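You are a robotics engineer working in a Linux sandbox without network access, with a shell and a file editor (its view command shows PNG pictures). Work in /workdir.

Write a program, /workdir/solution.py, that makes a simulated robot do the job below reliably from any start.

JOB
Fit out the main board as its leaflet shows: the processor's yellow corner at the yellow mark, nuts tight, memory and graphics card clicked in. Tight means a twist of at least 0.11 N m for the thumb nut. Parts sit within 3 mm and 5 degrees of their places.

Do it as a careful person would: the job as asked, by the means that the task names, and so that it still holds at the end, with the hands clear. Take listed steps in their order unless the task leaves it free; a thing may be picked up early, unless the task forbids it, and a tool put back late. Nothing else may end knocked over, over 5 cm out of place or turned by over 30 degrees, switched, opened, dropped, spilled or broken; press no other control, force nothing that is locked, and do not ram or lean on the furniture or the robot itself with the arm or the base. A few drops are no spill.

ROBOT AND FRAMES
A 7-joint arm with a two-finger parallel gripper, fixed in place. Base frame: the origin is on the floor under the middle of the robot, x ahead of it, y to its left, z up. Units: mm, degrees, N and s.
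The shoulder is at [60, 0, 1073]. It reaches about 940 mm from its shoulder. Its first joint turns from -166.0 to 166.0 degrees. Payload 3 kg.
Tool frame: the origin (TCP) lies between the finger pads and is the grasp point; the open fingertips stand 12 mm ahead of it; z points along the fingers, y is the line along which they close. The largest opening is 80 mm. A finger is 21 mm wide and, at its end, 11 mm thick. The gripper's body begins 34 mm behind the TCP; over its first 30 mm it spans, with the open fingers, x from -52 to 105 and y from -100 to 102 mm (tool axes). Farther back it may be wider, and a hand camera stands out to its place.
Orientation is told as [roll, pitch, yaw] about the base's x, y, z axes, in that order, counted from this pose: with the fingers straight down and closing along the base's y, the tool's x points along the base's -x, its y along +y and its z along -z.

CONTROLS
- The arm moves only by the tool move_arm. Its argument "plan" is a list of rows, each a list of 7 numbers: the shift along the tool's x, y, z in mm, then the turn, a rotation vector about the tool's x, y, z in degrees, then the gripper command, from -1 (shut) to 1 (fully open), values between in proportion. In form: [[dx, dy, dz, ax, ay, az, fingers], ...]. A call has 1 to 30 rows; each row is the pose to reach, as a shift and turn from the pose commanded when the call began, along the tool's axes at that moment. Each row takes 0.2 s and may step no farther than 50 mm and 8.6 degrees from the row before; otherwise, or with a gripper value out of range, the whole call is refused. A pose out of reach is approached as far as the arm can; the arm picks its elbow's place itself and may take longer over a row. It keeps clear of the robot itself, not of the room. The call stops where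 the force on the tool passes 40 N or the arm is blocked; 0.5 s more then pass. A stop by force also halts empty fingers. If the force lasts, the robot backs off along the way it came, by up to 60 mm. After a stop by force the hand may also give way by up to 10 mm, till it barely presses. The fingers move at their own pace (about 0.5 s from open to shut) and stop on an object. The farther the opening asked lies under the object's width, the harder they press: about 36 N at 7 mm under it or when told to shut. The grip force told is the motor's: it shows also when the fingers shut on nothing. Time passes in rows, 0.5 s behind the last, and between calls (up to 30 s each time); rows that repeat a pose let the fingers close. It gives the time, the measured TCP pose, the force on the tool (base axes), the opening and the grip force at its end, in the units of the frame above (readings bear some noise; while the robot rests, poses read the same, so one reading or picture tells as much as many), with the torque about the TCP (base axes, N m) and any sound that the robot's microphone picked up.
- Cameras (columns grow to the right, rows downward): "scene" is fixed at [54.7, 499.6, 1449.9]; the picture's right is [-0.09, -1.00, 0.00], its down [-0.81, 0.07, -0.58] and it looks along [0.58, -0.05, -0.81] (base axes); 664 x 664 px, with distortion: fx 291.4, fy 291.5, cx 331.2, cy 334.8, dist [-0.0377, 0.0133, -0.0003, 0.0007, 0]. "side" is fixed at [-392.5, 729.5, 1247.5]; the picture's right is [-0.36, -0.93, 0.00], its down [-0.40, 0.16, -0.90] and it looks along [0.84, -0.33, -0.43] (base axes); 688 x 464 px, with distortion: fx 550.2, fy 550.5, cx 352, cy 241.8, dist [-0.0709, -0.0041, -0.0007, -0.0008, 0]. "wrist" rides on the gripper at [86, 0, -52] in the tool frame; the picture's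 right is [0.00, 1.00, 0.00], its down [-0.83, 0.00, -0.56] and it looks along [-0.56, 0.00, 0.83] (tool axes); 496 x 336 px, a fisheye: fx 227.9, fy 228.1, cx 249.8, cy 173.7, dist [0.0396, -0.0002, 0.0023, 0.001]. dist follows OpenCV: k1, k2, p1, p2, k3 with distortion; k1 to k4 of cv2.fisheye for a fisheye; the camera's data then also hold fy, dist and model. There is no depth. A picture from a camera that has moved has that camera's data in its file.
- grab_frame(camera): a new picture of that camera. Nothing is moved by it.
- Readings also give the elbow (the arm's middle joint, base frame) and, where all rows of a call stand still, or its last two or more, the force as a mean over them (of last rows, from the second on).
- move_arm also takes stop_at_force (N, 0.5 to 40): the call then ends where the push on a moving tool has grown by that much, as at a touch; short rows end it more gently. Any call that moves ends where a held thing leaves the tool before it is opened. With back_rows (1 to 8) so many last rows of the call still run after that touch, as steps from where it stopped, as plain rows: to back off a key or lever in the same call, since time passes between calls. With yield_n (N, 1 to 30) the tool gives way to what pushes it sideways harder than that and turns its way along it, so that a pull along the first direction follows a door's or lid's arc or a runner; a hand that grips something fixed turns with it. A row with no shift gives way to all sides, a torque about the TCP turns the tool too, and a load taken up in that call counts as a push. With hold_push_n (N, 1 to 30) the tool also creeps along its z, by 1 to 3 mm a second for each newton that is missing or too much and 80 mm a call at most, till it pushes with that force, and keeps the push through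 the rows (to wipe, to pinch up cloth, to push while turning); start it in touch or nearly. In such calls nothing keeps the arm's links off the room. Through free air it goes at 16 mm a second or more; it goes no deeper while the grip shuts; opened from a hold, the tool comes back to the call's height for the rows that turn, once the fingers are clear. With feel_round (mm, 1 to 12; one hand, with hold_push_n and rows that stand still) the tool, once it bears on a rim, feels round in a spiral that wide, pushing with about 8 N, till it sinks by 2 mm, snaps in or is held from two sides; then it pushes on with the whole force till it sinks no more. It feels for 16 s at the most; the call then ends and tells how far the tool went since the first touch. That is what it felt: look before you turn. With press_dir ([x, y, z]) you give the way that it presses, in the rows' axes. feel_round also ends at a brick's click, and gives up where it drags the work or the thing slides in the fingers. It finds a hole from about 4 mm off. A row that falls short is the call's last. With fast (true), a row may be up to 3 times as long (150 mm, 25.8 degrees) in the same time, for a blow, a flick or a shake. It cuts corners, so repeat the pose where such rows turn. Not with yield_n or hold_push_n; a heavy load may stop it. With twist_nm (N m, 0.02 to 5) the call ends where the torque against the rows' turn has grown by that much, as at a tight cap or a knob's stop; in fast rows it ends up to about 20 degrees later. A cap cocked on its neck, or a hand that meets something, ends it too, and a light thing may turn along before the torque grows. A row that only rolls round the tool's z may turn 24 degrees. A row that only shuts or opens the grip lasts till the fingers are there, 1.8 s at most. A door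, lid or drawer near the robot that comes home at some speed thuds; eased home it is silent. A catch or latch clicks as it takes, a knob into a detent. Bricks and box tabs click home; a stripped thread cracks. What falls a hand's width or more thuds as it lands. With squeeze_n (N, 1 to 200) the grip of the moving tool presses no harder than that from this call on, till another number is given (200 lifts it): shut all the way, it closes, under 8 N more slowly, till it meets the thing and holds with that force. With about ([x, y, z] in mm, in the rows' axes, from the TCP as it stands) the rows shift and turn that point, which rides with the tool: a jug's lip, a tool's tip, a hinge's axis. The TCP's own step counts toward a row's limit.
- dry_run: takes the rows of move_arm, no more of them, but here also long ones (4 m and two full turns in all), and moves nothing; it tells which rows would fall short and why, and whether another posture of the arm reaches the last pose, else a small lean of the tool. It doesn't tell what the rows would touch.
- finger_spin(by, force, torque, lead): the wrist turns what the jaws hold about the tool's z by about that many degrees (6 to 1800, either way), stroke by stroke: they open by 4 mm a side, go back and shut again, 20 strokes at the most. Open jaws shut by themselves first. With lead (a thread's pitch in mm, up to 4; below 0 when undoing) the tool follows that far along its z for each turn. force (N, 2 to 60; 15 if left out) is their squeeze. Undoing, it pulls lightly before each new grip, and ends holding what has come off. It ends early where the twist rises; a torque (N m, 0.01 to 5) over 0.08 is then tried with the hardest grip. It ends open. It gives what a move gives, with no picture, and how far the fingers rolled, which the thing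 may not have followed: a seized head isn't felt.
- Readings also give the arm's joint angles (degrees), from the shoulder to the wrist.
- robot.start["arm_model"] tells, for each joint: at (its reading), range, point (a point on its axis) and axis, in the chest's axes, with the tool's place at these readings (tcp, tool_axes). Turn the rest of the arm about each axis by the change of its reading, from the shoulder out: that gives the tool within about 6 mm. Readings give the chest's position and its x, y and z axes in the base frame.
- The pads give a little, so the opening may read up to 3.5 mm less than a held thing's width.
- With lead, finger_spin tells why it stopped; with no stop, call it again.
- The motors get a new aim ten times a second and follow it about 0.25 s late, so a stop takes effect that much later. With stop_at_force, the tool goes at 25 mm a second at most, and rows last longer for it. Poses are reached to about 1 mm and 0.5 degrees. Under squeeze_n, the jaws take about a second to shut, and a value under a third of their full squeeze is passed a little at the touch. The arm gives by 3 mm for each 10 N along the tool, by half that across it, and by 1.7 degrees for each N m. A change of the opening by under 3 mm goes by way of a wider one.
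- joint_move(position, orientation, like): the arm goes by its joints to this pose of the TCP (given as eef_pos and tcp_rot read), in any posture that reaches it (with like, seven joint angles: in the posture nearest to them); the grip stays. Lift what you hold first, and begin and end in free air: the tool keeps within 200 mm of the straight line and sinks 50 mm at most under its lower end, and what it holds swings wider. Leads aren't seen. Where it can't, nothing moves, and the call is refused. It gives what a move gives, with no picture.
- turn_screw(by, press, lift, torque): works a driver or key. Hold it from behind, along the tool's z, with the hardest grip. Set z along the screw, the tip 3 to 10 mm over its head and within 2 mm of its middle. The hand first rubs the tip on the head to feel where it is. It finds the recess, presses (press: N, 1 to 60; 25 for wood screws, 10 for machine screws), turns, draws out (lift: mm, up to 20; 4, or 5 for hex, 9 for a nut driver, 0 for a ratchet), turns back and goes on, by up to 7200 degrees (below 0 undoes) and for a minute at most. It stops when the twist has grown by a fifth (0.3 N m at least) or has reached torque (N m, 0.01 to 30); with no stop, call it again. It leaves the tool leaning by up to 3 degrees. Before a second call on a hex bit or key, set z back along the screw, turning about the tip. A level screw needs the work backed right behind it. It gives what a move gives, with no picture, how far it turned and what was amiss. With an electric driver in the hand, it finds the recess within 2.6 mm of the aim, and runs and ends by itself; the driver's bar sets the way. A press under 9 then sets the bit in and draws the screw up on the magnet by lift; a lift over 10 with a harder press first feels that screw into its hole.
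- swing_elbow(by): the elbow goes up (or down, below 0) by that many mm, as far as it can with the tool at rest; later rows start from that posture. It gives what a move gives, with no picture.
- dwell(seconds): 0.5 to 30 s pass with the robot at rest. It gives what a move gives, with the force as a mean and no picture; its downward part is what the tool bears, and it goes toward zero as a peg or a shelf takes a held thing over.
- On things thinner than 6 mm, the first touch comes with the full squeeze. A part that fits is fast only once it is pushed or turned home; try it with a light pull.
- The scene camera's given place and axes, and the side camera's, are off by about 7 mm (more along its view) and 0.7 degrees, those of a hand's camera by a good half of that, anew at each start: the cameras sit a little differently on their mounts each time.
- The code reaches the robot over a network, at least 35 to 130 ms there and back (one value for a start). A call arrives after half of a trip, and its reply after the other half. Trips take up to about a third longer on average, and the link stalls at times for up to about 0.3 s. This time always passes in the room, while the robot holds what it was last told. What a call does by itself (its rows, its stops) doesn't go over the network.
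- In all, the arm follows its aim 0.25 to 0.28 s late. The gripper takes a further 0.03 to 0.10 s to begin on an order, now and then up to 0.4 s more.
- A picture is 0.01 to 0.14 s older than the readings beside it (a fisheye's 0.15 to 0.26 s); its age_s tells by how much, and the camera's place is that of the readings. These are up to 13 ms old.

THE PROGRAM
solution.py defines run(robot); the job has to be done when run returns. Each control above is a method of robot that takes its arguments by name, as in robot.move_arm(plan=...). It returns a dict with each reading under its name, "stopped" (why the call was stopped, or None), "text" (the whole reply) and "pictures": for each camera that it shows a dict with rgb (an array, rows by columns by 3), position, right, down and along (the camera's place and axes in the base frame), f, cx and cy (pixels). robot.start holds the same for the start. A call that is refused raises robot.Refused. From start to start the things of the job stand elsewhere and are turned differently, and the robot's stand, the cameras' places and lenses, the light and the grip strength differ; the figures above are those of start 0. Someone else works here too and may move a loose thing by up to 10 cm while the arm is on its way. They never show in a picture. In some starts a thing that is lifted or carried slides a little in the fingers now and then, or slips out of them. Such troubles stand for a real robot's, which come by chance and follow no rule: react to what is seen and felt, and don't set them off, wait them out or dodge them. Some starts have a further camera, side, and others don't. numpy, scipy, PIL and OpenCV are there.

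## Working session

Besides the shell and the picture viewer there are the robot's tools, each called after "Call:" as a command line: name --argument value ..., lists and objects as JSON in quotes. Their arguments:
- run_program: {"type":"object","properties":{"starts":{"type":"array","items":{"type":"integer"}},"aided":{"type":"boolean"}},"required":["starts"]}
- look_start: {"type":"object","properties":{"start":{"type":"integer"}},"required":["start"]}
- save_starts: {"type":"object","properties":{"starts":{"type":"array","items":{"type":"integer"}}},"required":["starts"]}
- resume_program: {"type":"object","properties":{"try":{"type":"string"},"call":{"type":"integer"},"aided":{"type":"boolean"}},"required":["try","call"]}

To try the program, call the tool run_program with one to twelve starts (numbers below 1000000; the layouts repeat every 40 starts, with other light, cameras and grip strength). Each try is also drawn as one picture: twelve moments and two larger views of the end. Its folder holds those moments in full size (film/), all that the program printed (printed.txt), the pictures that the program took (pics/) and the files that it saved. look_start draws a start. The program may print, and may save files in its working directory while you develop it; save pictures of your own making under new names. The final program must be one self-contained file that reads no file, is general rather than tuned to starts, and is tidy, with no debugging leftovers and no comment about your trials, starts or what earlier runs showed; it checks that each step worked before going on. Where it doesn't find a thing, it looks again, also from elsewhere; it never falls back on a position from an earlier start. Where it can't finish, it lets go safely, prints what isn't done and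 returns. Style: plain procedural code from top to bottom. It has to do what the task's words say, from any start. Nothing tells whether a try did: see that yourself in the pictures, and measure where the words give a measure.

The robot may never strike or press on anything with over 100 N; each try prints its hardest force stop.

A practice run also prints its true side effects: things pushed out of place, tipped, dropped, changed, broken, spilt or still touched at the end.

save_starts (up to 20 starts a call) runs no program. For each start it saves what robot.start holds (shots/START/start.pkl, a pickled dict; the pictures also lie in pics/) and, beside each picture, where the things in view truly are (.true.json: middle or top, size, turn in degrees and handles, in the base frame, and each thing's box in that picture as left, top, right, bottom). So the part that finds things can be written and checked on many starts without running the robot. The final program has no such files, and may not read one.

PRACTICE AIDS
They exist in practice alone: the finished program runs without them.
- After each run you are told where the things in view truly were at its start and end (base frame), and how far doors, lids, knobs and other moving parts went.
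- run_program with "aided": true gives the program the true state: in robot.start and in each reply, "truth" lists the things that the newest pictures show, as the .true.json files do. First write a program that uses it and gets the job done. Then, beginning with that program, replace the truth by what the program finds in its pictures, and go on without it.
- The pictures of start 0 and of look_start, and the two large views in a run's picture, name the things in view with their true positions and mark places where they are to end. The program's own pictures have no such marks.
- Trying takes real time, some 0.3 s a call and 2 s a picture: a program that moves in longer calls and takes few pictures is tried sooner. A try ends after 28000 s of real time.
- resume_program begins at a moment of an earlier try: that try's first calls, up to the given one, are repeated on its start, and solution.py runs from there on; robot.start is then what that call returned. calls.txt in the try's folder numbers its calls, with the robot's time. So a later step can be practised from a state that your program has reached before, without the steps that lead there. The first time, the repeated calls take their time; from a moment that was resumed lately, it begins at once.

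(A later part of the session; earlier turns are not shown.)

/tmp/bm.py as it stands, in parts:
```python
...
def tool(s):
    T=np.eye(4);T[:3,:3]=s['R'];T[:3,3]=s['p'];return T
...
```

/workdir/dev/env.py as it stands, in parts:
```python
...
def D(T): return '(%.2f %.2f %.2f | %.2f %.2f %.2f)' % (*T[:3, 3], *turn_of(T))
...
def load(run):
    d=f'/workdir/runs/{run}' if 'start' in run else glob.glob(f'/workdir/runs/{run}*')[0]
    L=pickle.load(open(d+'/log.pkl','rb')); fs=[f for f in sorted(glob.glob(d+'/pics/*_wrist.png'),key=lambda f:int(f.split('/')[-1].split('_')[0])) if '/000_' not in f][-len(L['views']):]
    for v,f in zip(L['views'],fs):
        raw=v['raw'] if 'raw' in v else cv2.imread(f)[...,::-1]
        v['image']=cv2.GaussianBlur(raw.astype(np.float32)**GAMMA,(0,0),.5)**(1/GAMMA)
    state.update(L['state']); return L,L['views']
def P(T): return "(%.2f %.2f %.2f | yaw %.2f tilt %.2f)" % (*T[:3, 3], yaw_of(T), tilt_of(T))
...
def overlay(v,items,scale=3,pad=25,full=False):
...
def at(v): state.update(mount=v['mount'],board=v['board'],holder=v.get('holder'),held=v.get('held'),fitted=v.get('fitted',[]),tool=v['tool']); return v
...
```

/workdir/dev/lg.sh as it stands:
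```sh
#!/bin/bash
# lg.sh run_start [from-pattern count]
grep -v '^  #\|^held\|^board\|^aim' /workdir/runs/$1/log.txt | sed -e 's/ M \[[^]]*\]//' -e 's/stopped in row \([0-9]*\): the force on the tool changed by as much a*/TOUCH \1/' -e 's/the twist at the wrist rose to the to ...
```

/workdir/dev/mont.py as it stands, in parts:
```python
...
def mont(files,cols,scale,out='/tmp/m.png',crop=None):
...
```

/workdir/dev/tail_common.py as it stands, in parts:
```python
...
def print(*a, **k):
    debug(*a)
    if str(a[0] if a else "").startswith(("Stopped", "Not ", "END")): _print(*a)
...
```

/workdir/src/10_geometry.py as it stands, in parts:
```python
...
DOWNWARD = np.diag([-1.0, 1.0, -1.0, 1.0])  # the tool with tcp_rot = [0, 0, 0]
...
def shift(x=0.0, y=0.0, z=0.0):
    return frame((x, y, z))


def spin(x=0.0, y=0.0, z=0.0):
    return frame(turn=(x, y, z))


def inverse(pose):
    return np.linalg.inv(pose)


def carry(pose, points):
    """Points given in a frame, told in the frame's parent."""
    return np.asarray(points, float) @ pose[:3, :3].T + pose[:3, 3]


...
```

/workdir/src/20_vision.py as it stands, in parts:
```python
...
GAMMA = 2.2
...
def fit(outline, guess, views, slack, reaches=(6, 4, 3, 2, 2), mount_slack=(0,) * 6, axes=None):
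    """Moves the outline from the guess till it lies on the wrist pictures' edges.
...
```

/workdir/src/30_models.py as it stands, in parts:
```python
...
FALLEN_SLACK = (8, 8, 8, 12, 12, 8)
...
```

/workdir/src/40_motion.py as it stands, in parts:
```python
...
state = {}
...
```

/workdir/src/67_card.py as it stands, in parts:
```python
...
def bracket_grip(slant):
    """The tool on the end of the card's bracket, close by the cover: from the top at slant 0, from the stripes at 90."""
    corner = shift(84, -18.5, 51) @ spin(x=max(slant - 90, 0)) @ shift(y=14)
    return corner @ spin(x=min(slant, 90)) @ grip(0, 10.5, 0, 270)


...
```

```bash
cd /workdir && dev/lg.sh 026_start38 | sed -n '/===== graphics/,$p' | head -120; ls runs/026_start38 runs/026_start38/pics | head -80
```

```text
===== graphics card
see graphics card (411.67 829.05 776.04 | yaw 141.36 tilt 77.42) [np.float64(0.13), 0.22] fallen
TROUBLE the graphics card is no longer where it was seen
 t 204.0 F [-0.1, -0.05, -0.09] w 57.7 0.1 |  
holder (297.32 632.18 748.99 | yaw -48.17 tilt 0.00) 0.55
survey 
   graphics card (483.96 760.71 758.58 | yaw 69.84 tilt 90.21) 0.68 
   graphics card (491.66 766.95 779.29 | yaw -51.63 tilt 60.98) 0.60
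see graphics card (484.70 761.49 758.99 | yaw 176.63 tilt 90.05) [0.74, 0.23] fallen
tip card (17.11 147.08 -8.46 | -0.01 -0.07 -8.34)
drag holder [-82.01 -73.41  -0.  ] 30 20
   heard thud, thud, thud, thud t 358.9
dragged t 360.1 F [1.03, 0.15, -0.16] w 29.7 26.5 |  
pull (463.39 747.43 792.82 | yaw -146.50 tilt 24.95) -1.616901937116495 [-57.49 -51.46  -0.  ]
touch (-0.31 -0.75 0.43 | -0.13 -0.05 0.03) t 375.3 F [1.1, 0.8, -0.3] w 0.1 20.3 | TOUCH 12 
pulled (-21.87 2.86 -9.48 | 0.02 0.25 0.12) t 377.3 F [0.7, 1.1, 7.4] w 0.1 20.2 |  
   TRUE scene {'centre': [471.0, 753.0, 758.0], 'yaw': -55.0, 'tilt': 90}
pulled (-43.41 6.32 -19.50 | 0.18 0.55 0.21) t 379.4 F [3.6, 1.8, 12.6] w 0.1 20.2 |  
   TRUE scene {'centre': [454.0, 743.0, 758.0], 'yaw': -51.0, 'tilt': 90}
pulled (-67.31 9.01 -28.07 | 0.65 1.26 0.47) t 381.6 F [1.4, 0.9, 19.8] w 0.1 20.1 |  
   TRUE scene {'centre': [438.0, 730.0, 781.0], 'yaw': -51.0, 'tilt': 54}
see graphics card (445.84 735.55 758.70 | yaw -165.49 tilt 90.09) [np.float64(-0.06), 0.7] fallen
tip card (21.08 209.70 -8.71 | -0.00 -0.19 -0.90)
drag holder [-12.08 -10.81  -0.  ] 30 20
dragged t 430.8 F [0.91, 0.53, 2.34] w 29.8 26.2 |  
pull (429.39 721.42 790.88 | yaw -139.07 tilt 9.91) -6.9765861589894484 [-34.21 -30.62  -0.  ]
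touch (1.13 0.15 0.58 | -0.00 -0.41 -0.04) t 445.0 F [0.6, 0.3, 0.4] w 0.0 20.2 | TOUCH 12 
pulled (-13.22 0.48 -2.02 | 0.08 -0.21 0.06) t 446.4 F [2.5, 1.3, 6.8] w 0.0 20.8 |  
   TRUE scene {'centre': [438.0, 730.0, 758.0], 'yaw': -49.0, 'tilt': 90}
pulled (-26.73 -0.03 -4.38 | 0.18 0.09 0.06) t 447.9 F [2.9, 2.5, 11.0] w 0.0 20.8 |  
   TRUE scene {'centre': [430.0, 725.0, 758.0], 'yaw': -48.0, 'tilt': 90}
pulled (-40.30 -0.19 -6.65 | 0.26 0.39 0.16) t 449.4 F [3.5, 2.4, 20.7] w 0.0 20.6 |  
   TRUE scene {'centre': [419.0, 719.0, 758.0], 'yaw': -45.0, 'tilt': 90}
see graphics card (420.70 718.78 758.42 | yaw 165.68 tilt 90.39) [np.float64(0.23), 0.65] fallen
tip card (23.49 196.36 -8.76 | 0.01 -0.23 3.28)
pull (407.00 705.20 789.06 | yaw -134.88 tilt 0.45) -0.3028023549147747 [-19.23 -17.21  -0.  ]
touch (-5.10 0.27 -0.21 | -0.37 -0.51 0.01) t 480.4 F [0.3, -0.3, 0.7] w 0.1 20.6 | TOUCH 6 
pulled (-12.02 -0.17 -0.06 | -0.27 -0.11 0.01) t 481.6 F [2.2, 2.7, 5.8] w 0.1 20.6 |  
   TRUE scene {'centre': [414.0, 715.0, 758.0], 'yaw': -45.0, 'tilt': 90}
pulled (-19.45 -0.54 0.19 | -0.17 0.19 0.01) t 482.9 F [2.7, 1.6, 12.1] w 0.1 19.8 |  
   TRUE scene {'centre': [408.0, 710.0, 758.0], 'yaw': -44.0, 'tilt': 90}
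pulled (-25.74 -1.75 0.32 | 0.03 0.39 0.12) t 484.3 F [4.9, 6.6, 18.6] w 0.1 20.3 |  
   TRUE scene {'centre': [403.0, 706.0, 758.0], 'yaw': -44.0, 'tilt': 90}
see graphics card (402.67 707.01 759.23 | yaw 135.44 tilt 91.56) [0.61, 0.62] fallen
tip card (21.04 174.76 -7.03 | -0.00 0.01 3.90)
drag holder [-12.13 -10.86  -0.  ] 30 20
dragged t 534.7 F [0.96, 0.59, -0.07] w 30.0 25.6 |  
holder (190.60 538.60 748.99 | yaw -48.88 tilt 0.00) 0.55
grasp graphics card 27 (84.00 -19.29 61.66 | -58.11 -58.11 -75.73) w 2 14 tool (506.21 692.89 776.82 | yaw -134.27 tilt 13.44)
see graphics card (403.04 707.39 758.79 | yaw -175.94 tilt 90.21) [0.63, 0.62] fallen
pinched t 567.0 F [0.1, -0.02, 0.1] w 1.3 12.9 |  
over [-21, -36, -41, -44, -47, -51, -57, -63, -124, -180, -227, -261] [34, 31, 32, 37, 42, 47, 50, 54, 33, 13, -7, -27]
tip 0 t 569.6 F [0.2, 0.6, -3.5] w 1.6 13.7 |  
tip 8 t 572.3 F [-0.7, 0.2, -3.5] w 1.4 13.0 |  
tip 16 t 574.9 F [0.7, 0.6, -2.7] w 2.0 14.3 |  
tip 24 t 577.6 F [0.8, 0.7, -2.5] w 1.3 13.4 |  
tip 32 t 580.6 F [3.0, 0.7, 7.7] w 1.8 13.5 |  
tip 40 t 583.1 F [1.9, -3.8, 11.2] w 2.1 15.5 |  
see graphics card (331.98 628.69 804.28 | yaw -51.80 tilt 29.43) [np.float64(-0.0), 0.17] fallen
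TROUBLE the graphics card is no longer where it was seen
 t 604.6 F [-0.02, 0.03, -0.02] w 14.0 0.1 |  
holder (190.30 538.23 748.99 | yaw -48.91 tilt 0.00) 0.5
survey 
   graphics card (406.29 325.70 824.84 | yaw 144.18 tilt 35.01) 0.58 
   graphics card (380.63 496.52 805.22 | yaw 51.74 tilt 0.28) 0.57
see graphics card (404.25 327.73 826.42 | yaw 142.47 tilt 33.26) [0.2, 0.14] fallen
TROUBLE the graphics card is no longer where it was seen
 t 914.5 F [-0.51, 0.09, 0.05] w 79.9 0.0 |  
Stopped: the graphics card is no longer where it was seen. Not fitted: graphics card.
holder (190.47 538.34 748.98 | yaw -48.85 tilt 0.00) 0.5
drag holder [107.2  94.9  -0. ] 30 20
dragged t 952.1 F [-0.99, -2.8, 1.73] w 29.6 25.7 |  
END real 879 cpu 447 {'grab_frame': (78, 91), 'move_arm': (195, 338)} fitted 2
runs/026_start38:
calls.txt
film
film.png
log.pkl
log.txt
pics
printed.txt
solution.py

runs/026_start38/pics:
000_scene.json
000_scene.png
000_side.json
000_side.png
000_wrist.json
000_wrist.png
001_scene.json
001_scene.png
003_wrist.json
003_wrist.png
006_wrist.json
006_wrist.png
008_wrist.json
008_wrist.png
011_wrist.json
011_wrist.png
013_wrist.json
013_wrist.png
014_scene.json
014_scene.png
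016_wrist.json
016_wrist.png
019_wrist.json
019_wrist.png
022_wrist.json
022_wrist.png
025_wrist.json
025_wrist.png
028_wrist.json
028_wrist.png
037_wrist.json
037_wrist.png
044_wrist.json
044_wrist.png
055_wrist.json
055_wrist.png
062_wrist.json
062_wrist.png
064_wrist.json
064_wrist.png
068_wrist.json
068_wrist.png
077_wrist.json
077_wrist.png
079_wrist.json
079_wrist.png
084_wrist.json
084_wrist.png
086_wrist.json
086_wrist.png
090_wrist.json
090_wrist.png
096_wrist.json
096_wrist.png
099_wrist.json
099_wrist.png
102_wrist.json
102_wrist.png
105_wrist.json
105_wrist.png
108_wrist.json
108_wrist.png
110_wrist.json
110_wrist.png
114_wrist.json
114_wrist.png
136_scene.json
136_scene.png
138_scene.json
```

```bash
cd /workdir && dev/lg.sh 026_start1 | head -140; cat dev/env.py dev/mont.py dev/ed.py
```

```text
calibrated (525.35 298.67 767.40 | yaw -58.21 tilt 0.00) [ 86.28   0.24 -55.4 ]
holder (352.98 540.07 748.99 | yaw -46.34 tilt 0.00) 0.62
survey 
   memory stick (282.11 607.03 769.46 | yaw -46.32 tilt 0.01) 0.83 
   processor (305.30 413.91 763.08 | yaw -47.19 tilt 0.11) 0.81 
   water block (383.41 447.40 762.42 | yaw 43.63 tilt 3.89) 0.80 
   graphics card (364.06 564.40 787.05 | yaw 45.80 tilt 57.53) 0.77
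===== processor
see processor (306.51 413.51 761.29 | yaw -46.73 tilt 0.21) [0.82] 
grasp processor 2 (0.00 0.00 8.50 | 127.28 -127.28 -0.00) w 40 52 tool (306.51 413.48 769.79 | yaw 43.28 tilt 0.21)
see processor (306.16 414.21 760.16 | yaw -46.57 tilt 0.67) [0.86] 
shut t 82.4 F [0.11, -0.17, 0.15] w 38.8 30.1 |  
down (-0.02 -0.09 1.45 | -0.02 -0.02 -0.23) t 103.7 F [-0.6, -0.3, 0.9] w 38.8 30.3 | TOUCH 6 
lean (0.05 -0.01 1.35 | -0.02 -0.12 -0.23) t 105.7 F [-1.34, -0.55, 3.71] w 38.8 29.9 |  
fitted? processor (0.14 0.35 -0.04 | -0.37 -0.09 -0.18) 0.76
===== water block
see water block (383.29 447.94 762.21 | yaw 43.57 tilt 3.76) [0.96] 
grasp water block 10 (0.00 0.00 5.00 | 127.28 -127.28 -0.00) w 50 62 tool (383.52 447.71 767.20 | yaw 133.56 tilt 3.76)
see water block (383.27 447.72 762.61 | yaw 43.54 tilt 3.81) [0.94] 
shut t 127.7 F [0.46, -0.02, 0.09] w 49.9 30.3 |  
slid? 0.08 0.89
down (-0.23 0.68 0.66 | -0.12 -0.17 -0.01) t 140.0 F [0.5, -0.5, -1.5] w 49.9 30.2 | TOUCH 15 
fitted? water block (-0.27 0.84 0.23 | -0.03 -0.02 -0.07) 0.81
===== memory stick
holder (352.21 540.84 748.99 | yaw -46.57 tilt 0.00) 0.62
see graphics card (370.92 555.72 791.50 | yaw 43.48 tilt 67.39) [np.float64(0.27), 0.61] fallen
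grasp graphics card 117 (-0.00 -2.65 34.43 | 0.00 173.03 49.61) w 52 64 tool (347.56 575.74 807.18 | yaw 46.92 tilt 35.42)
see graphics card (370.82 555.91 791.33 | yaw 43.16 tilt 67.43) [0.67, 0.65] fallen
scoop t 195.5 F [-7.59, 4.5, 11.12] w 51.3 16.6 |  
scoop t 197.1 F [-6.35, 5.4, 4.8] w 51.1 15.7 |  
scoop t 198.6 F [-5.01, 6.44, 4.11] w 46.7 17.5 |  
scoop t 200.2 F [-3.97, 4.38, 0.8] w 46.1 15.7 |  
scoop t 201.8 F [-0.79, 0.9, 1.63] w 44.6 16.3 |  
scoop t 203.8 F [0.4, -0.34, 0.36] w 43.4 16.8 |  
scoop t 205.9 F [0.22, -0.34, -0.68] w 42.8 16.7 |  
scoop t 208.0 F [0.23, -0.59, -0.6] w 42.0 16.8 |  
scoop t 209.5 F [0.26, -0.35, -2.3] w 40.9 17.1 |  
scoop t 211.1 F [0.51, -0.43, -2.17] w 40.3 17.7 |  
shut t 214.1 F [0.3, -0.28, -2.96] w 39.3 29.6 |  
TROUBLE the fingers missed the graphics card
 t 214.1 F [0.3, -0.28, -2.96] w 39.3 29.6 |  
holder (357.42 535.05 748.98 | yaw -46.73 tilt 0.00) 0.6
survey 
   memory stick (287.58 601.77 769.58 | yaw -46.77 tilt 0.04) 0.87 
   graphics card (375.51 547.96 788.48 | yaw 43.54 tilt 68.00) 0.75 
   memory stick (318.23 568.04 769.50 | yaw -46.54 tilt 0.02) 0.67 
   memory stick (300.35 583.82 766.02 | yaw -12.41 tilt 83.63) 0.57
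holder (357.77 535.14 748.98 | yaw -46.69 tilt 0.00) 0.58
see graphics card (374.91 547.78 790.82 | yaw 45.31 tilt 67.97) [0.61, 0.59] fallen
tip card (71.56 28.18 7.74 | 1.07 -0.98 95.18)
TROUBLE the graphics card cannot be raised where it lies
 t 345.9 F [-0.08, 0.01, 0.33] w 80.2 0.1 |  
holder (357.34 535.10 748.97 | yaw -46.68 tilt 0.00) 0.58
survey 
   memory stick (288.79 602.09 769.49 | yaw -46.71 tilt 0.00) 0.81 
   graphics card (375.47 548.17 788.30 | yaw 43.41 tilt 68.03) 0.73 
   memory stick (317.85 567.97 769.45 | yaw -46.66 tilt 0.01) 0.65 
   memory stick (284.12 523.72 766.25 | yaw 179.05 tilt 82.92) 0.61 
   memory stick (299.87 585.87 766.30 | yaw -11.97 tilt 82.39) 0.59
holder (357.75 535.09 748.97 | yaw -46.71 tilt 0.00) 0.61
see graphics card (375.06 547.76 790.63 | yaw 44.94 tilt 68.05) [0.62, 0.6] fallen
tip card (71.68 28.54 7.61 | 1.22 -1.11 95.27)
TROUBLE the graphics card cannot be raised where it lies
 t 475.3 F [0.01, 0.11, -0.25] w 80.2 0.0 |  
Stopped: the graphics card cannot be raised where it lies. Not fitted: memory stick, memory stick, graphics card.
END real 480 cpu 241 {'grab_frame': (47, 59), 'move_arm': (96, 180)} fitted 2
import sys,pickle,time,glob,warnings; sys.path.insert(0,'/workdir/dev'); warnings.simplefilter('ignore')
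for f in sorted(glob.glob('/workdir/src/*.py')): exec(compile(open(f).read(),f,'exec'))
from mont import mont
debug=brief=print
def D(T): return '(%.2f %.2f %.2f | %.2f %.2f %.2f)' % (*T[:3, 3], *turn_of(T))
state.update(loose=[],fitted=[],held=None,met=[],empty=[],placed=None)
from lib import grid
np.set_printoptions(suppress=True,precision=2,linewidth=200)
def load(run):
    d=f'/workdir/runs/{run}' if 'start' in run else glob.glob(f'/workdir/runs/{run}*')[0]
    L=pickle.load(open(d+'/log.pkl','rb')); fs=[f for f in sorted(glob.glob(d+'/pics/*_wrist.png'),key=lambda f:int(f.split('/')[-1].split('_')[0])) if '/000_' not in f][-len(L['views']):]
    for v,f in zip(L['views'],fs):
        raw=v['raw'] if 'raw' in v else cv2.imread(f)[...,::-1]
        v['image']=cv2.GaussianBlur(raw.astype(np.float32)**GAMMA,(0,0),.5)**(1/GAMMA)
    state.update(L['state']); return L,L['views']
def P(T): return "(%.2f %.2f %.2f | yaw %.2f tilt %.2f)" % (*T[:3, 3], yaw_of(T), tilt_of(T))
def gam(im): return (255*(np.clip(im,0,255)/255)**0.75*1.1).clip(0,255).astype(np.uint8)[...,::-1].copy()
def ortho(vs,T,hx,hy,res,step=10):
    X,Y=np.meshgrid(np.arange(-hx,hx+1e-6,res),np.arange(hy,-hy-1e-6,-res))
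    Q=carry(T,np.stack([X,Y,0*X],-1))
    A=np.array([np.where(in_sight(v,Q)[...,None],colours_at(v,project(v,Q)),np.nan) for v in vs])
    return grid(gam(np.nan_to_num(np.nanmedian(A,axis=0))),hx,hy,res,step)
def overlay(v,items,scale=3,pad=25,full=False):
    im=cv2.resize(gam(v['image']),None,fx=scale,fy=scale,interpolation=cv2.INTER_CUBIC); allp=[]
    for o,T in items:
        eye=carry(inverse(T),camera_of(v)[:3,3]); r=o(eye) if callable(o) else o
        r=r[(unit(eye-r[:,:3])*r[:,9:12]).sum(1)>.12]; r=r[in_sight(v,carry(T,r[:,:3]))]
        u=(project(v,carry(T,r[:,:3]))+.5)*scale-.5; allp.append(u)
        for q in u: cv2.circle(im,tuple(int(round(x*8)) for x in q),9,(255,0,255),-1,cv2.LINE_AA,3)
    u=np.vstack(allp) if allp else []
    if len(u) and not full:
        a=np.maximum(u.min(0)-pad*scale,0).astype(int); b=(u.max(0)+pad*scale).astype(int); im=im[a[1]:b[1],a[0]:b[0]]
    return im
def refine(build,par,T,vs,slack,reach=(4,3,2,2,2),fixed=(),pslack=2.0,quiet=False):
    """joint fit of shape parameters (dict) and pose"""
    from scipy.optimize import least_squares
    keys=[k for k in par if k not in fixed]; fr=np.flatnonzero(slack)
    for rr in reach:
        ms=[];eyes=[]
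        for v in vs:
            eye=carry(inverse(T),camera_of(v)[:3,3]); o=build(par); o=o(eye) if callable(o) else o
            ms.append(match_edges(v,np.c_[o,np.arange(len(o))],T,rr)); eyes.append(eye)
        w=np.concatenate([m['weight'] for m in ms]); n0=[len(o)]
        def f(x):
            d=np.zeros(6); d[fr]=x[:len(fr)]; p=dict(par); p.update({k:par[k]+x[len(fr)+i] for i,k in enumerate(keys)})
            o=build(p); mm=[dict(m,rows=(o(e) if callable(o) else o)[m['rows'][:,15].astype(int)]) for m,e in zip(ms,eyes)]
            return misses(vs,mm,T@frame(d[:3],d[3:]),state['mount']),p,T@frame(d[:3],d[3:])
        n=len(fr)+len(keys); r=f(np.zeros(n))[0]
        def col(e):
            try: return (f(e*.002)[0]-r)/.002
            except IndexError: return -(f(-e*.002)[0]-r)/.002
        J=np.array([col(e) for e in np.eye(n)]).T; s=np.zeros(n)
        for sc in rr*np.array([.6,.4,.25,.2,.2]):
            t=w/(1+((r+J@s)/sc)**2)**2; H=J.T@(J*t[:,None])+np.diag(np.r_[1/np.array(slack,float)[fr]**2,np.full(len(keys),pslack**-2)]); s=-np.linalg.solve(H,J.T@(t*r))
        par={**par,**{k:par[k]+s[len(fr)+i] for i,k in enumerate(keys)}}; d=np.zeros(6); d[fr]=s[:len(fr)]; T=T@frame(d[:3],d[3:])
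    sd=np.sqrt(np.diag(np.linalg.inv(H)))*.5; e=r+J@s
    if not quiet: print(P(T),'share %.2f'%np.mean(w*np.exp(-.5*(e/.7)**2)),' '.join(f'{k}={par[k]:.2f}({sd[len(fr)+i]:.2f})' for i,k in enumerate(keys)))
    return par,T
def big(v,p,r=70,s=4):
    u=project(v,np.array([p]))[0].astype(int); im=np.pad(gam(v['image']),((3*r,3*r),(3*r,3*r),(0,0))); u+=2*r
    return cv2.resize(im[u[1]:u[1]+2*r,u[0]:u[0]+2*r],None,fx=s,fy=s,interpolation=cv2.INTER_CUBIC)

def at(v): state.update(mount=v['mount'],board=v['board'],holder=v.get('holder'),held=v.get('held'),fitted=v.get('fitted',[]),tool=v['tool']); return v
def joint(build,par,groups,reach=(4,3,2,2,2),fixed=(),pslack=2.0):
    """groups: dicts with views,T,slack(,T0 prior centre); shared shape parameters"""
    keys=[k for k in par if k not in fixed]; nk=len(keys)
    for rr in reach:
        o0=build(par); os_=[build({**par,k:par[k]+.002}) for k in keys]; data=[]
        for g in groups:
            state['mount']=g['views'][0]['mount']; vs=g['views']; T=g['T']; g.setdefault('T0',T); g.setdefault('acc',np.zeros(6))
            eyes=[carry(inverse(T),camera_of(v)[:3,3]) for v in vs]
            tab=lambda o,e:(o(e) if callable(o) else o)
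            ms=[match_edges(v,np.c_[tab(o0,e),np.arange(len(tab(o0,e)))],T,rr) for v,e in zip(vs,eyes)]
            w=np.concatenate([m['weight'] for m in ms]); r=misses(vs,ms,T,state['mount'])
            Jp=np.array([(misses(vs,ms,T@frame(d[:3],d[3:]),state['mount'])-r)/.002 for d in np.eye(6)*.002]).T
            Jk=np.zeros((len(r),nk))
            for i,o in enumerate(os_):
                ts=[tab(o,e) for e in eyes]
                if all(len(t)==len(tab(o0,e)) for t,e in zip(ts,eyes)): Jk[:,i]=(misses(vs,[dict(m,rows=t[m['rows'][:,15].astype(int)]) for m,t in zip(ms,ts)],T,state['mount'])-r)/.002
            data.append((w,r,Jp,Jk))
        n=nk+6*len(groups); s=np.zeros(n)
        for sc in rr*np.array([.6,.4,.25,.2,.2]):
            H=np.zeros((n,n)); b=np.zeros(n); H[range(nk),range(nk)]=pslack**-2
            for j,(g,(w,r,Jp,Jk)) in enumerate(zip(groups,data)):
                ix=np.r_[:nk,nk+6*j:nk+6*j+6]; J=np.c_[Jk,Jp]; e=r+J@s[ix]; t=w/(1+(e/sc)**2)**2
                H[np.ix_(ix,ix)]+=J.T@(J*t[:,None]); b[ix]+=J.T@(t*r); pr=1/np.array(g['slack'],float)**2
                H[ix[nk:],ix[nk:]]+=pr; b[ix[nk:]]+=pr*g['acc']; g['share']=np.mean(w*np.exp(-.5*(e/.7)**2))
            s=-np.linalg.solve(H,b)
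        par={**par,**{k:par[k]+s[i] for i,k in enumerate(keys)}}
        for j,g in enumerate(groups): d=s[nk+6*j:nk+6*j+6]; g['T']=g['T']@frame(d[:3],d[3:]); g['acc']=g['acc']+d
    sd=np.sqrt(np.diag(np.linalg.inv(H)))*.5
    print(' '.join(f'{k}={par[k]:.2f}({sd[i]:.2f})' for i,k in enumerate(keys)))
    return par
import sys,cv2,numpy as np
def mont(files,cols,scale,out='/tmp/m.png',crop=None):
    ims=[]
    for f in files:
        im=cv2.imread(f) if isinstance(f,str) else f
        if crop: im=im[crop[1]:crop[3],crop[0]:crop[2]]
        im=cv2.resize(im,None,fx=scale,fy=scale,interpolation=cv2.INTER_CUBIC if scale>=1 else cv2.INTER_AREA)
        if isinstance(f,str): cv2.putText(im,f.split('/')[-1][:-4],(4,14),0,0.5,(0,255,255),1)
        ims.append(im)
    H=max(i.shape[0] for i in ims);W=max(i.shape[1] for i in ims)
    ims=[np.pad(i,((0,H-i.shape[0]),(0,W-i.shape[1]),(0,0))) for i in ims]
    while len(ims)%cols: ims.append(ims[0]*0)
    cv2.imwrite(out,np.vstack([np.hstack(ims[i:i+cols]) for i in range(0,len(ims),cols)]))
if __name__=='__main__':
    mont(sys.argv[3:],int(sys.argv[1]),float(sys.argv[2]))
def sub(f,*pairs):
    f='/workdir/src/'+f; s=open(f).read()
    for a,b in pairs:
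        assert s.count(a)==1,(f,a,s.count(a)); s=s.replace(a,b)
    open(f,'w').write(s)
def between(f,a,b,new):
    f='/workdir/src/'+f; s=open(f).read(); i=s.index(a); j=s.index(b,i) if b else len(s); open(f,'w').write(s[:i]+new+s[j:])
```

```bash
cd /workdir && ls runs/026_start38/pics/*side.png | tail -12; ls runs/026_start38/pics/*wrist.png | tail -40 | xargs -n1 basename | tr '\n' ' '; f=$(ls runs/026_start38/pics/*side.png | tail -6); python3 dev/mont.py 3 1.0 $f
```

```text
runs/026_start38/pics/000_side.png
runs/026_start38/pics/229_side.png
runs/026_start38/pics/232_side.png
runs/026_start38/pics/235_side.png
runs/026_start38/pics/238_side.png
runs/026_start38/pics/241_side.png
runs/026_start38/pics/244_side.png
096_wrist.png 099_wrist.png 102_wrist.png 105_wrist.png 108_wrist.png 110_wrist.png 114_wrist.png 145_wrist.png 148_wrist.png 178_wrist.png 181_wrist.png 196_wrist.png 199_wrist.png 216_wrist.png 219_wrist.png 225_wrist.png 228_wrist.png 231_wrist.png 234_wrist.png 237_wrist.png 240_wrist.png 243_wrist.png 249_wrist.png 253_wrist.png 258_wrist.png 261_wrist.png 264_wrist.png 266_wrist.png 269_wrist.png 271_wrist.png 274_wrist.png 276_wrist.png 279_wrist.png 281_wrist.png 284_wrist.png 286_wrist.png 289_wrist.png 291_wrist.png 293_wrist.png 295_wrist.png 
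```

View /tmp/m.png

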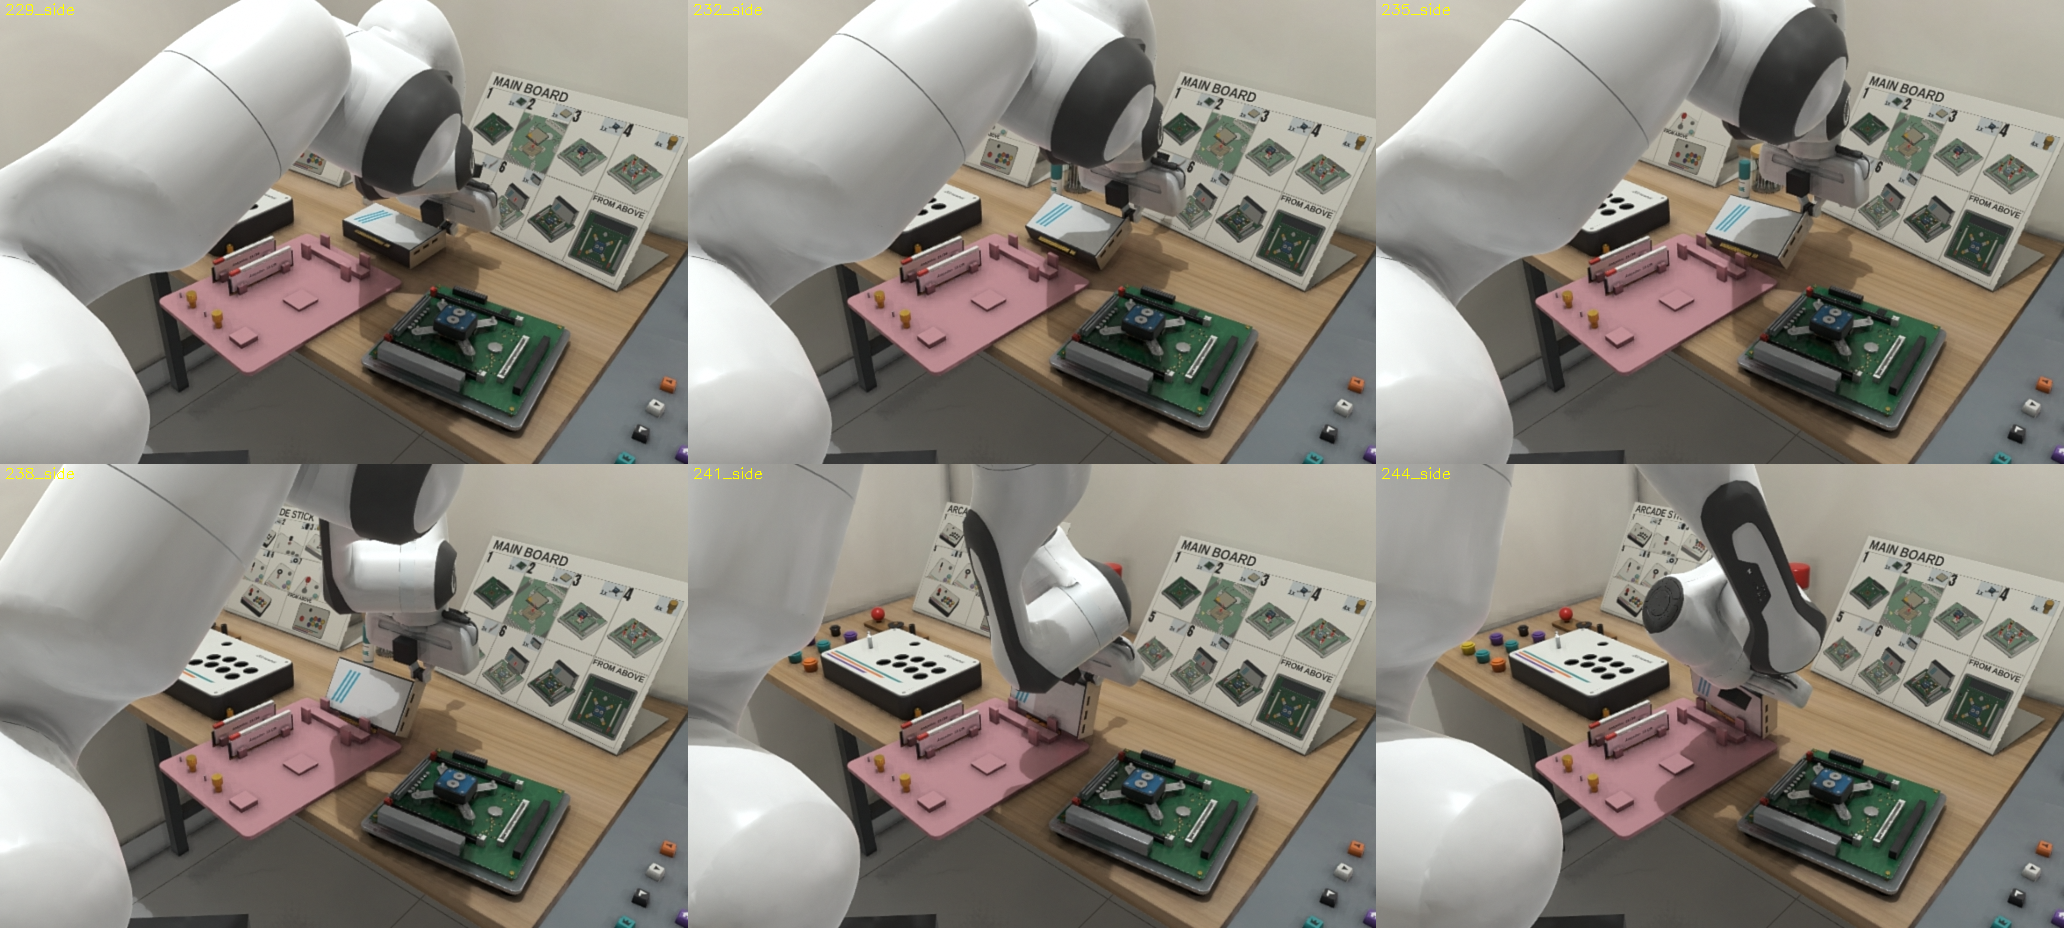

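```bash
cd /workdir && cd runs/026_start38/pics && python3 /workdir/dev/mont.py 3 1.2 225_wrist.png 228_wrist.png 231_wrist.png 234_wrist.png 237_wrist.png 240_wrist.png 243_wrist.png 249_wrist.png 253_wrist.png
```

```text
(no output)
```

View /tmp/m.png

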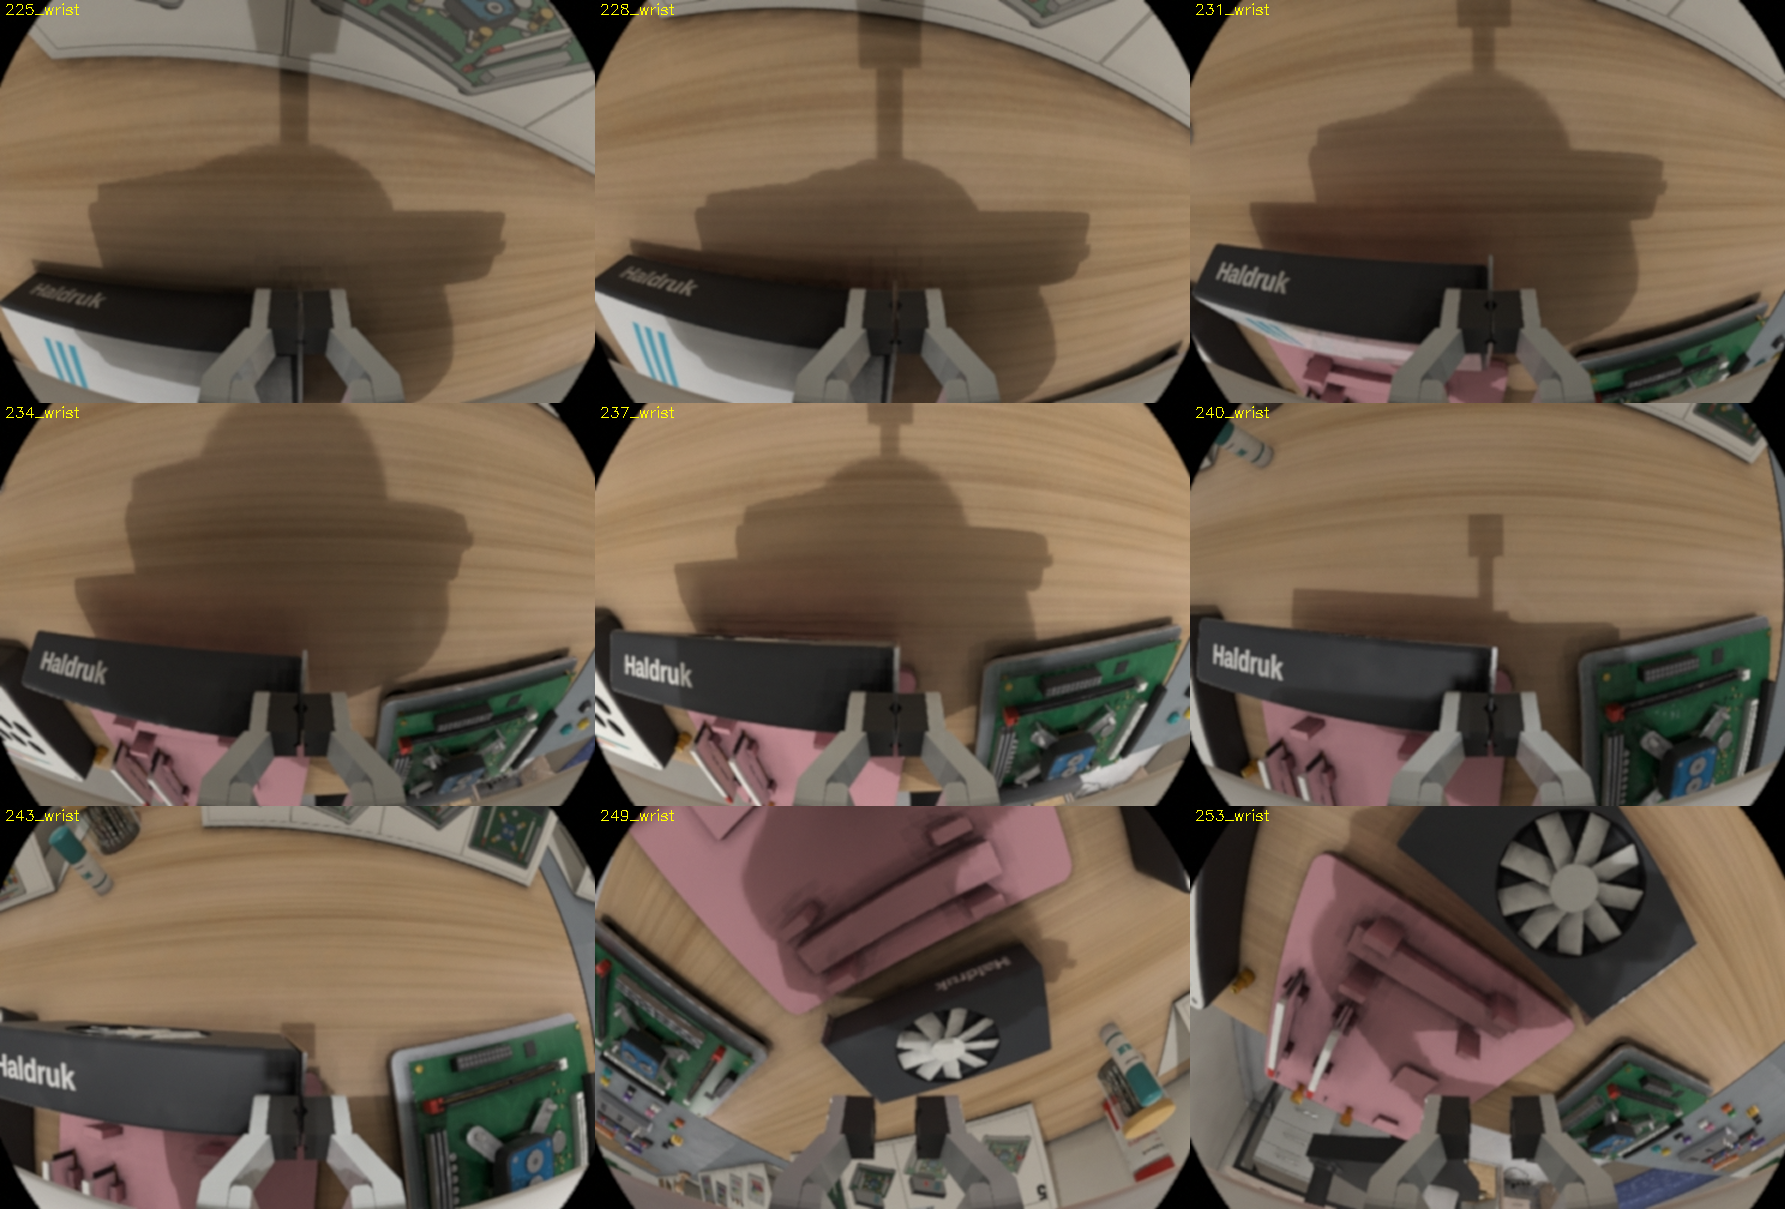

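```bash
cd /workdir && cat > /tmp/a.py <<'E'
exec(open('/workdir/dev/env.py').read())
import glob
d='/workdir/runs/026_start38'
L=pickle.load(open(d+'/log.pkl','rb')); V=L['views']
fs=[f for f in sorted(glob.glob(d+'/pics/*_wrist.png')) if '/000_' not in f]
print(len(V),len(fs))
import json
for v in V:
    # match by camera position
    for f in fs:
        j=json.load(open(f[:-4]+'.json'))
        if np.linalg.norm(np.array(j['position'])-v['told'][:3,3])<0.3 and 'file' not in v and f not in [w.get('file') for w in V]: v['file']=f
    if 'file' in v: v['image']=cv2.GaussianBlur(cv2.imread(v['file'])[...,::-1].astype(np.float32)**GAMMA,(0,0),.5)**(1/GAMMA)
state.update(L['state'])
sel=[v for v in V if 'file' in v and 225<=int(v['file'].split('/')[-1][:3])<=243]
at(sel[0]); H=state['holder']
pose=None
prev=[v for v in V if 'file' in v and int(v['file'].split('/')[-1][:3]) in (196,199,219)]
g=shift(403.04,707.39,758.79)@spin(z=-45)@spin(x=-90)
pose,s=fit(card_outline,g,prev,FALLEN_SLACK,(9,7,5,3,2,2)); print(P(pose),s)
ims=[]
for v in sel:
    at(v); tool=v['tool']
    best=None
    for sl in range(-10,115,6):
        gs=tool@inverse(bracket_grip(sl))
        p,s=fit(card_outline,gs,[v],(4,4,4,6,4,4),(9,7,5,3,2,2),axes=gs@shift(84,0,54))
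        if best is None or s>best[1]: best=(p,s)
    p,s=best
    q=inverse(H)@p
    print(v['file'][-13:],'%.2f'%s,'card in holder',D(q),'tab ends',carry(q,[(-45,-14,-56.4),(45,-14,-56.4)]).round(1).tolist(),'fan edge',carry(q,[(-84,18.5,-45.2),(84,18.5,-45.2)]).round(1).tolist(),'\n    tip in card',D(inverse(p)@tool@shift(z=12)@DOWNWARD))
    ims.append(overlay(v,[(card_outline,p)],1.3,full=True))
mont(ims,3,1)
E
python3 /tmp/a.py
```

```text
61 61
(403.05 707.39 758.79 | yaw -174.62 tilt 90.20) 0.6643667531162725
225_wrist.png 0.76 card in holder (12.29 270.78 10.01 | -90.29 -3.94 3.46) tab ends [[-28.0, 211.0, 24.1], [61.7, 218.3, 24.6]] fan edge [[-67.6, 218.7, -8.6], [99.8, 232.5, -7.8]] 
    tip in card (84.51 -7.77 64.96 | 80.18 80.40 -61.44)
228_wrist.png 0.50 card in holder (15.07 287.88 -28.89 | -14.50 -3.72 2.65) tab ends [[-25.3, 257.9, -82.5], [64.4, 262.7, -77.2]] fan edge [[-66.2, 290.0, -82.1], [101.3, 299.1, -72.3]] 
    tip in card (85.07 9.85 53.46 | 22.07 27.39 -86.95)
231_wrist.png 0.90 card in holder (16.27 236.56 26.74 | -61.92 -1.88 1.86) tab ends [[-26.1, 178.3, 12.1], [63.8, 182.2, 13.1]] fan edge [[-65.9, 201.8, -11.8], [101.9, 209.0, -9.9]] 
    tip in card (84.19 -2.76 61.04 | 55.68 55.56 -75.52)
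234_wrist.png 0.26 card in holder (20.67 243.55 26.50 | -7.35 -4.19 1.82) tab ends [[-19.6, 220.9, -30.7], [70.1, 224.2, -24.3]] fan edge [[-60.2, 253.1, -26.5], [107.3, 259.2, -14.6]] 
    tip in card (83.74 8.32 50.00 | 4.98 11.40 -87.92)
237_wrist.png 0.35 card in holder (15.33 224.55 47.84 | 8.83 0.80 -1.28) tab ends [[-30.7, 220.3, -9.3], [59.3, 218.4, -10.7]] fan edge [[-68.8, 251.6, 7.3], [99.2, 248.0, 4.7]] 
    tip in card (85.28 5.65 46.60 | -1.33 -1.11 -84.72)
240_wrist.png 0.37 card in holder (21.83 190.78 57.30 | 23.21 -1.06 0.99) tab ends [[-22.1, 199.5, -1.0], [67.9, 200.7, 0.9]] fan edge [[-61.9, 224.5, 21.3], [106.1, 226.7, 24.8]] 
    tip in card (83.97 6.57 51.24 | 3.60 7.84 -87.77)
243_wrist.png 0.58 card in holder (24.03 151.58 51.89 | 12.49 1.03 3.57) tab ends [[-21.4, 147.2, -5.7], [68.4, 153.0, -6.7]] fan edge [[-62.0, 174.0, 12.7], [105.6, 184.7, 10.8]] 
    tip in card (82.68 -1.46 55.82 | 27.63 27.65 -86.93)
```

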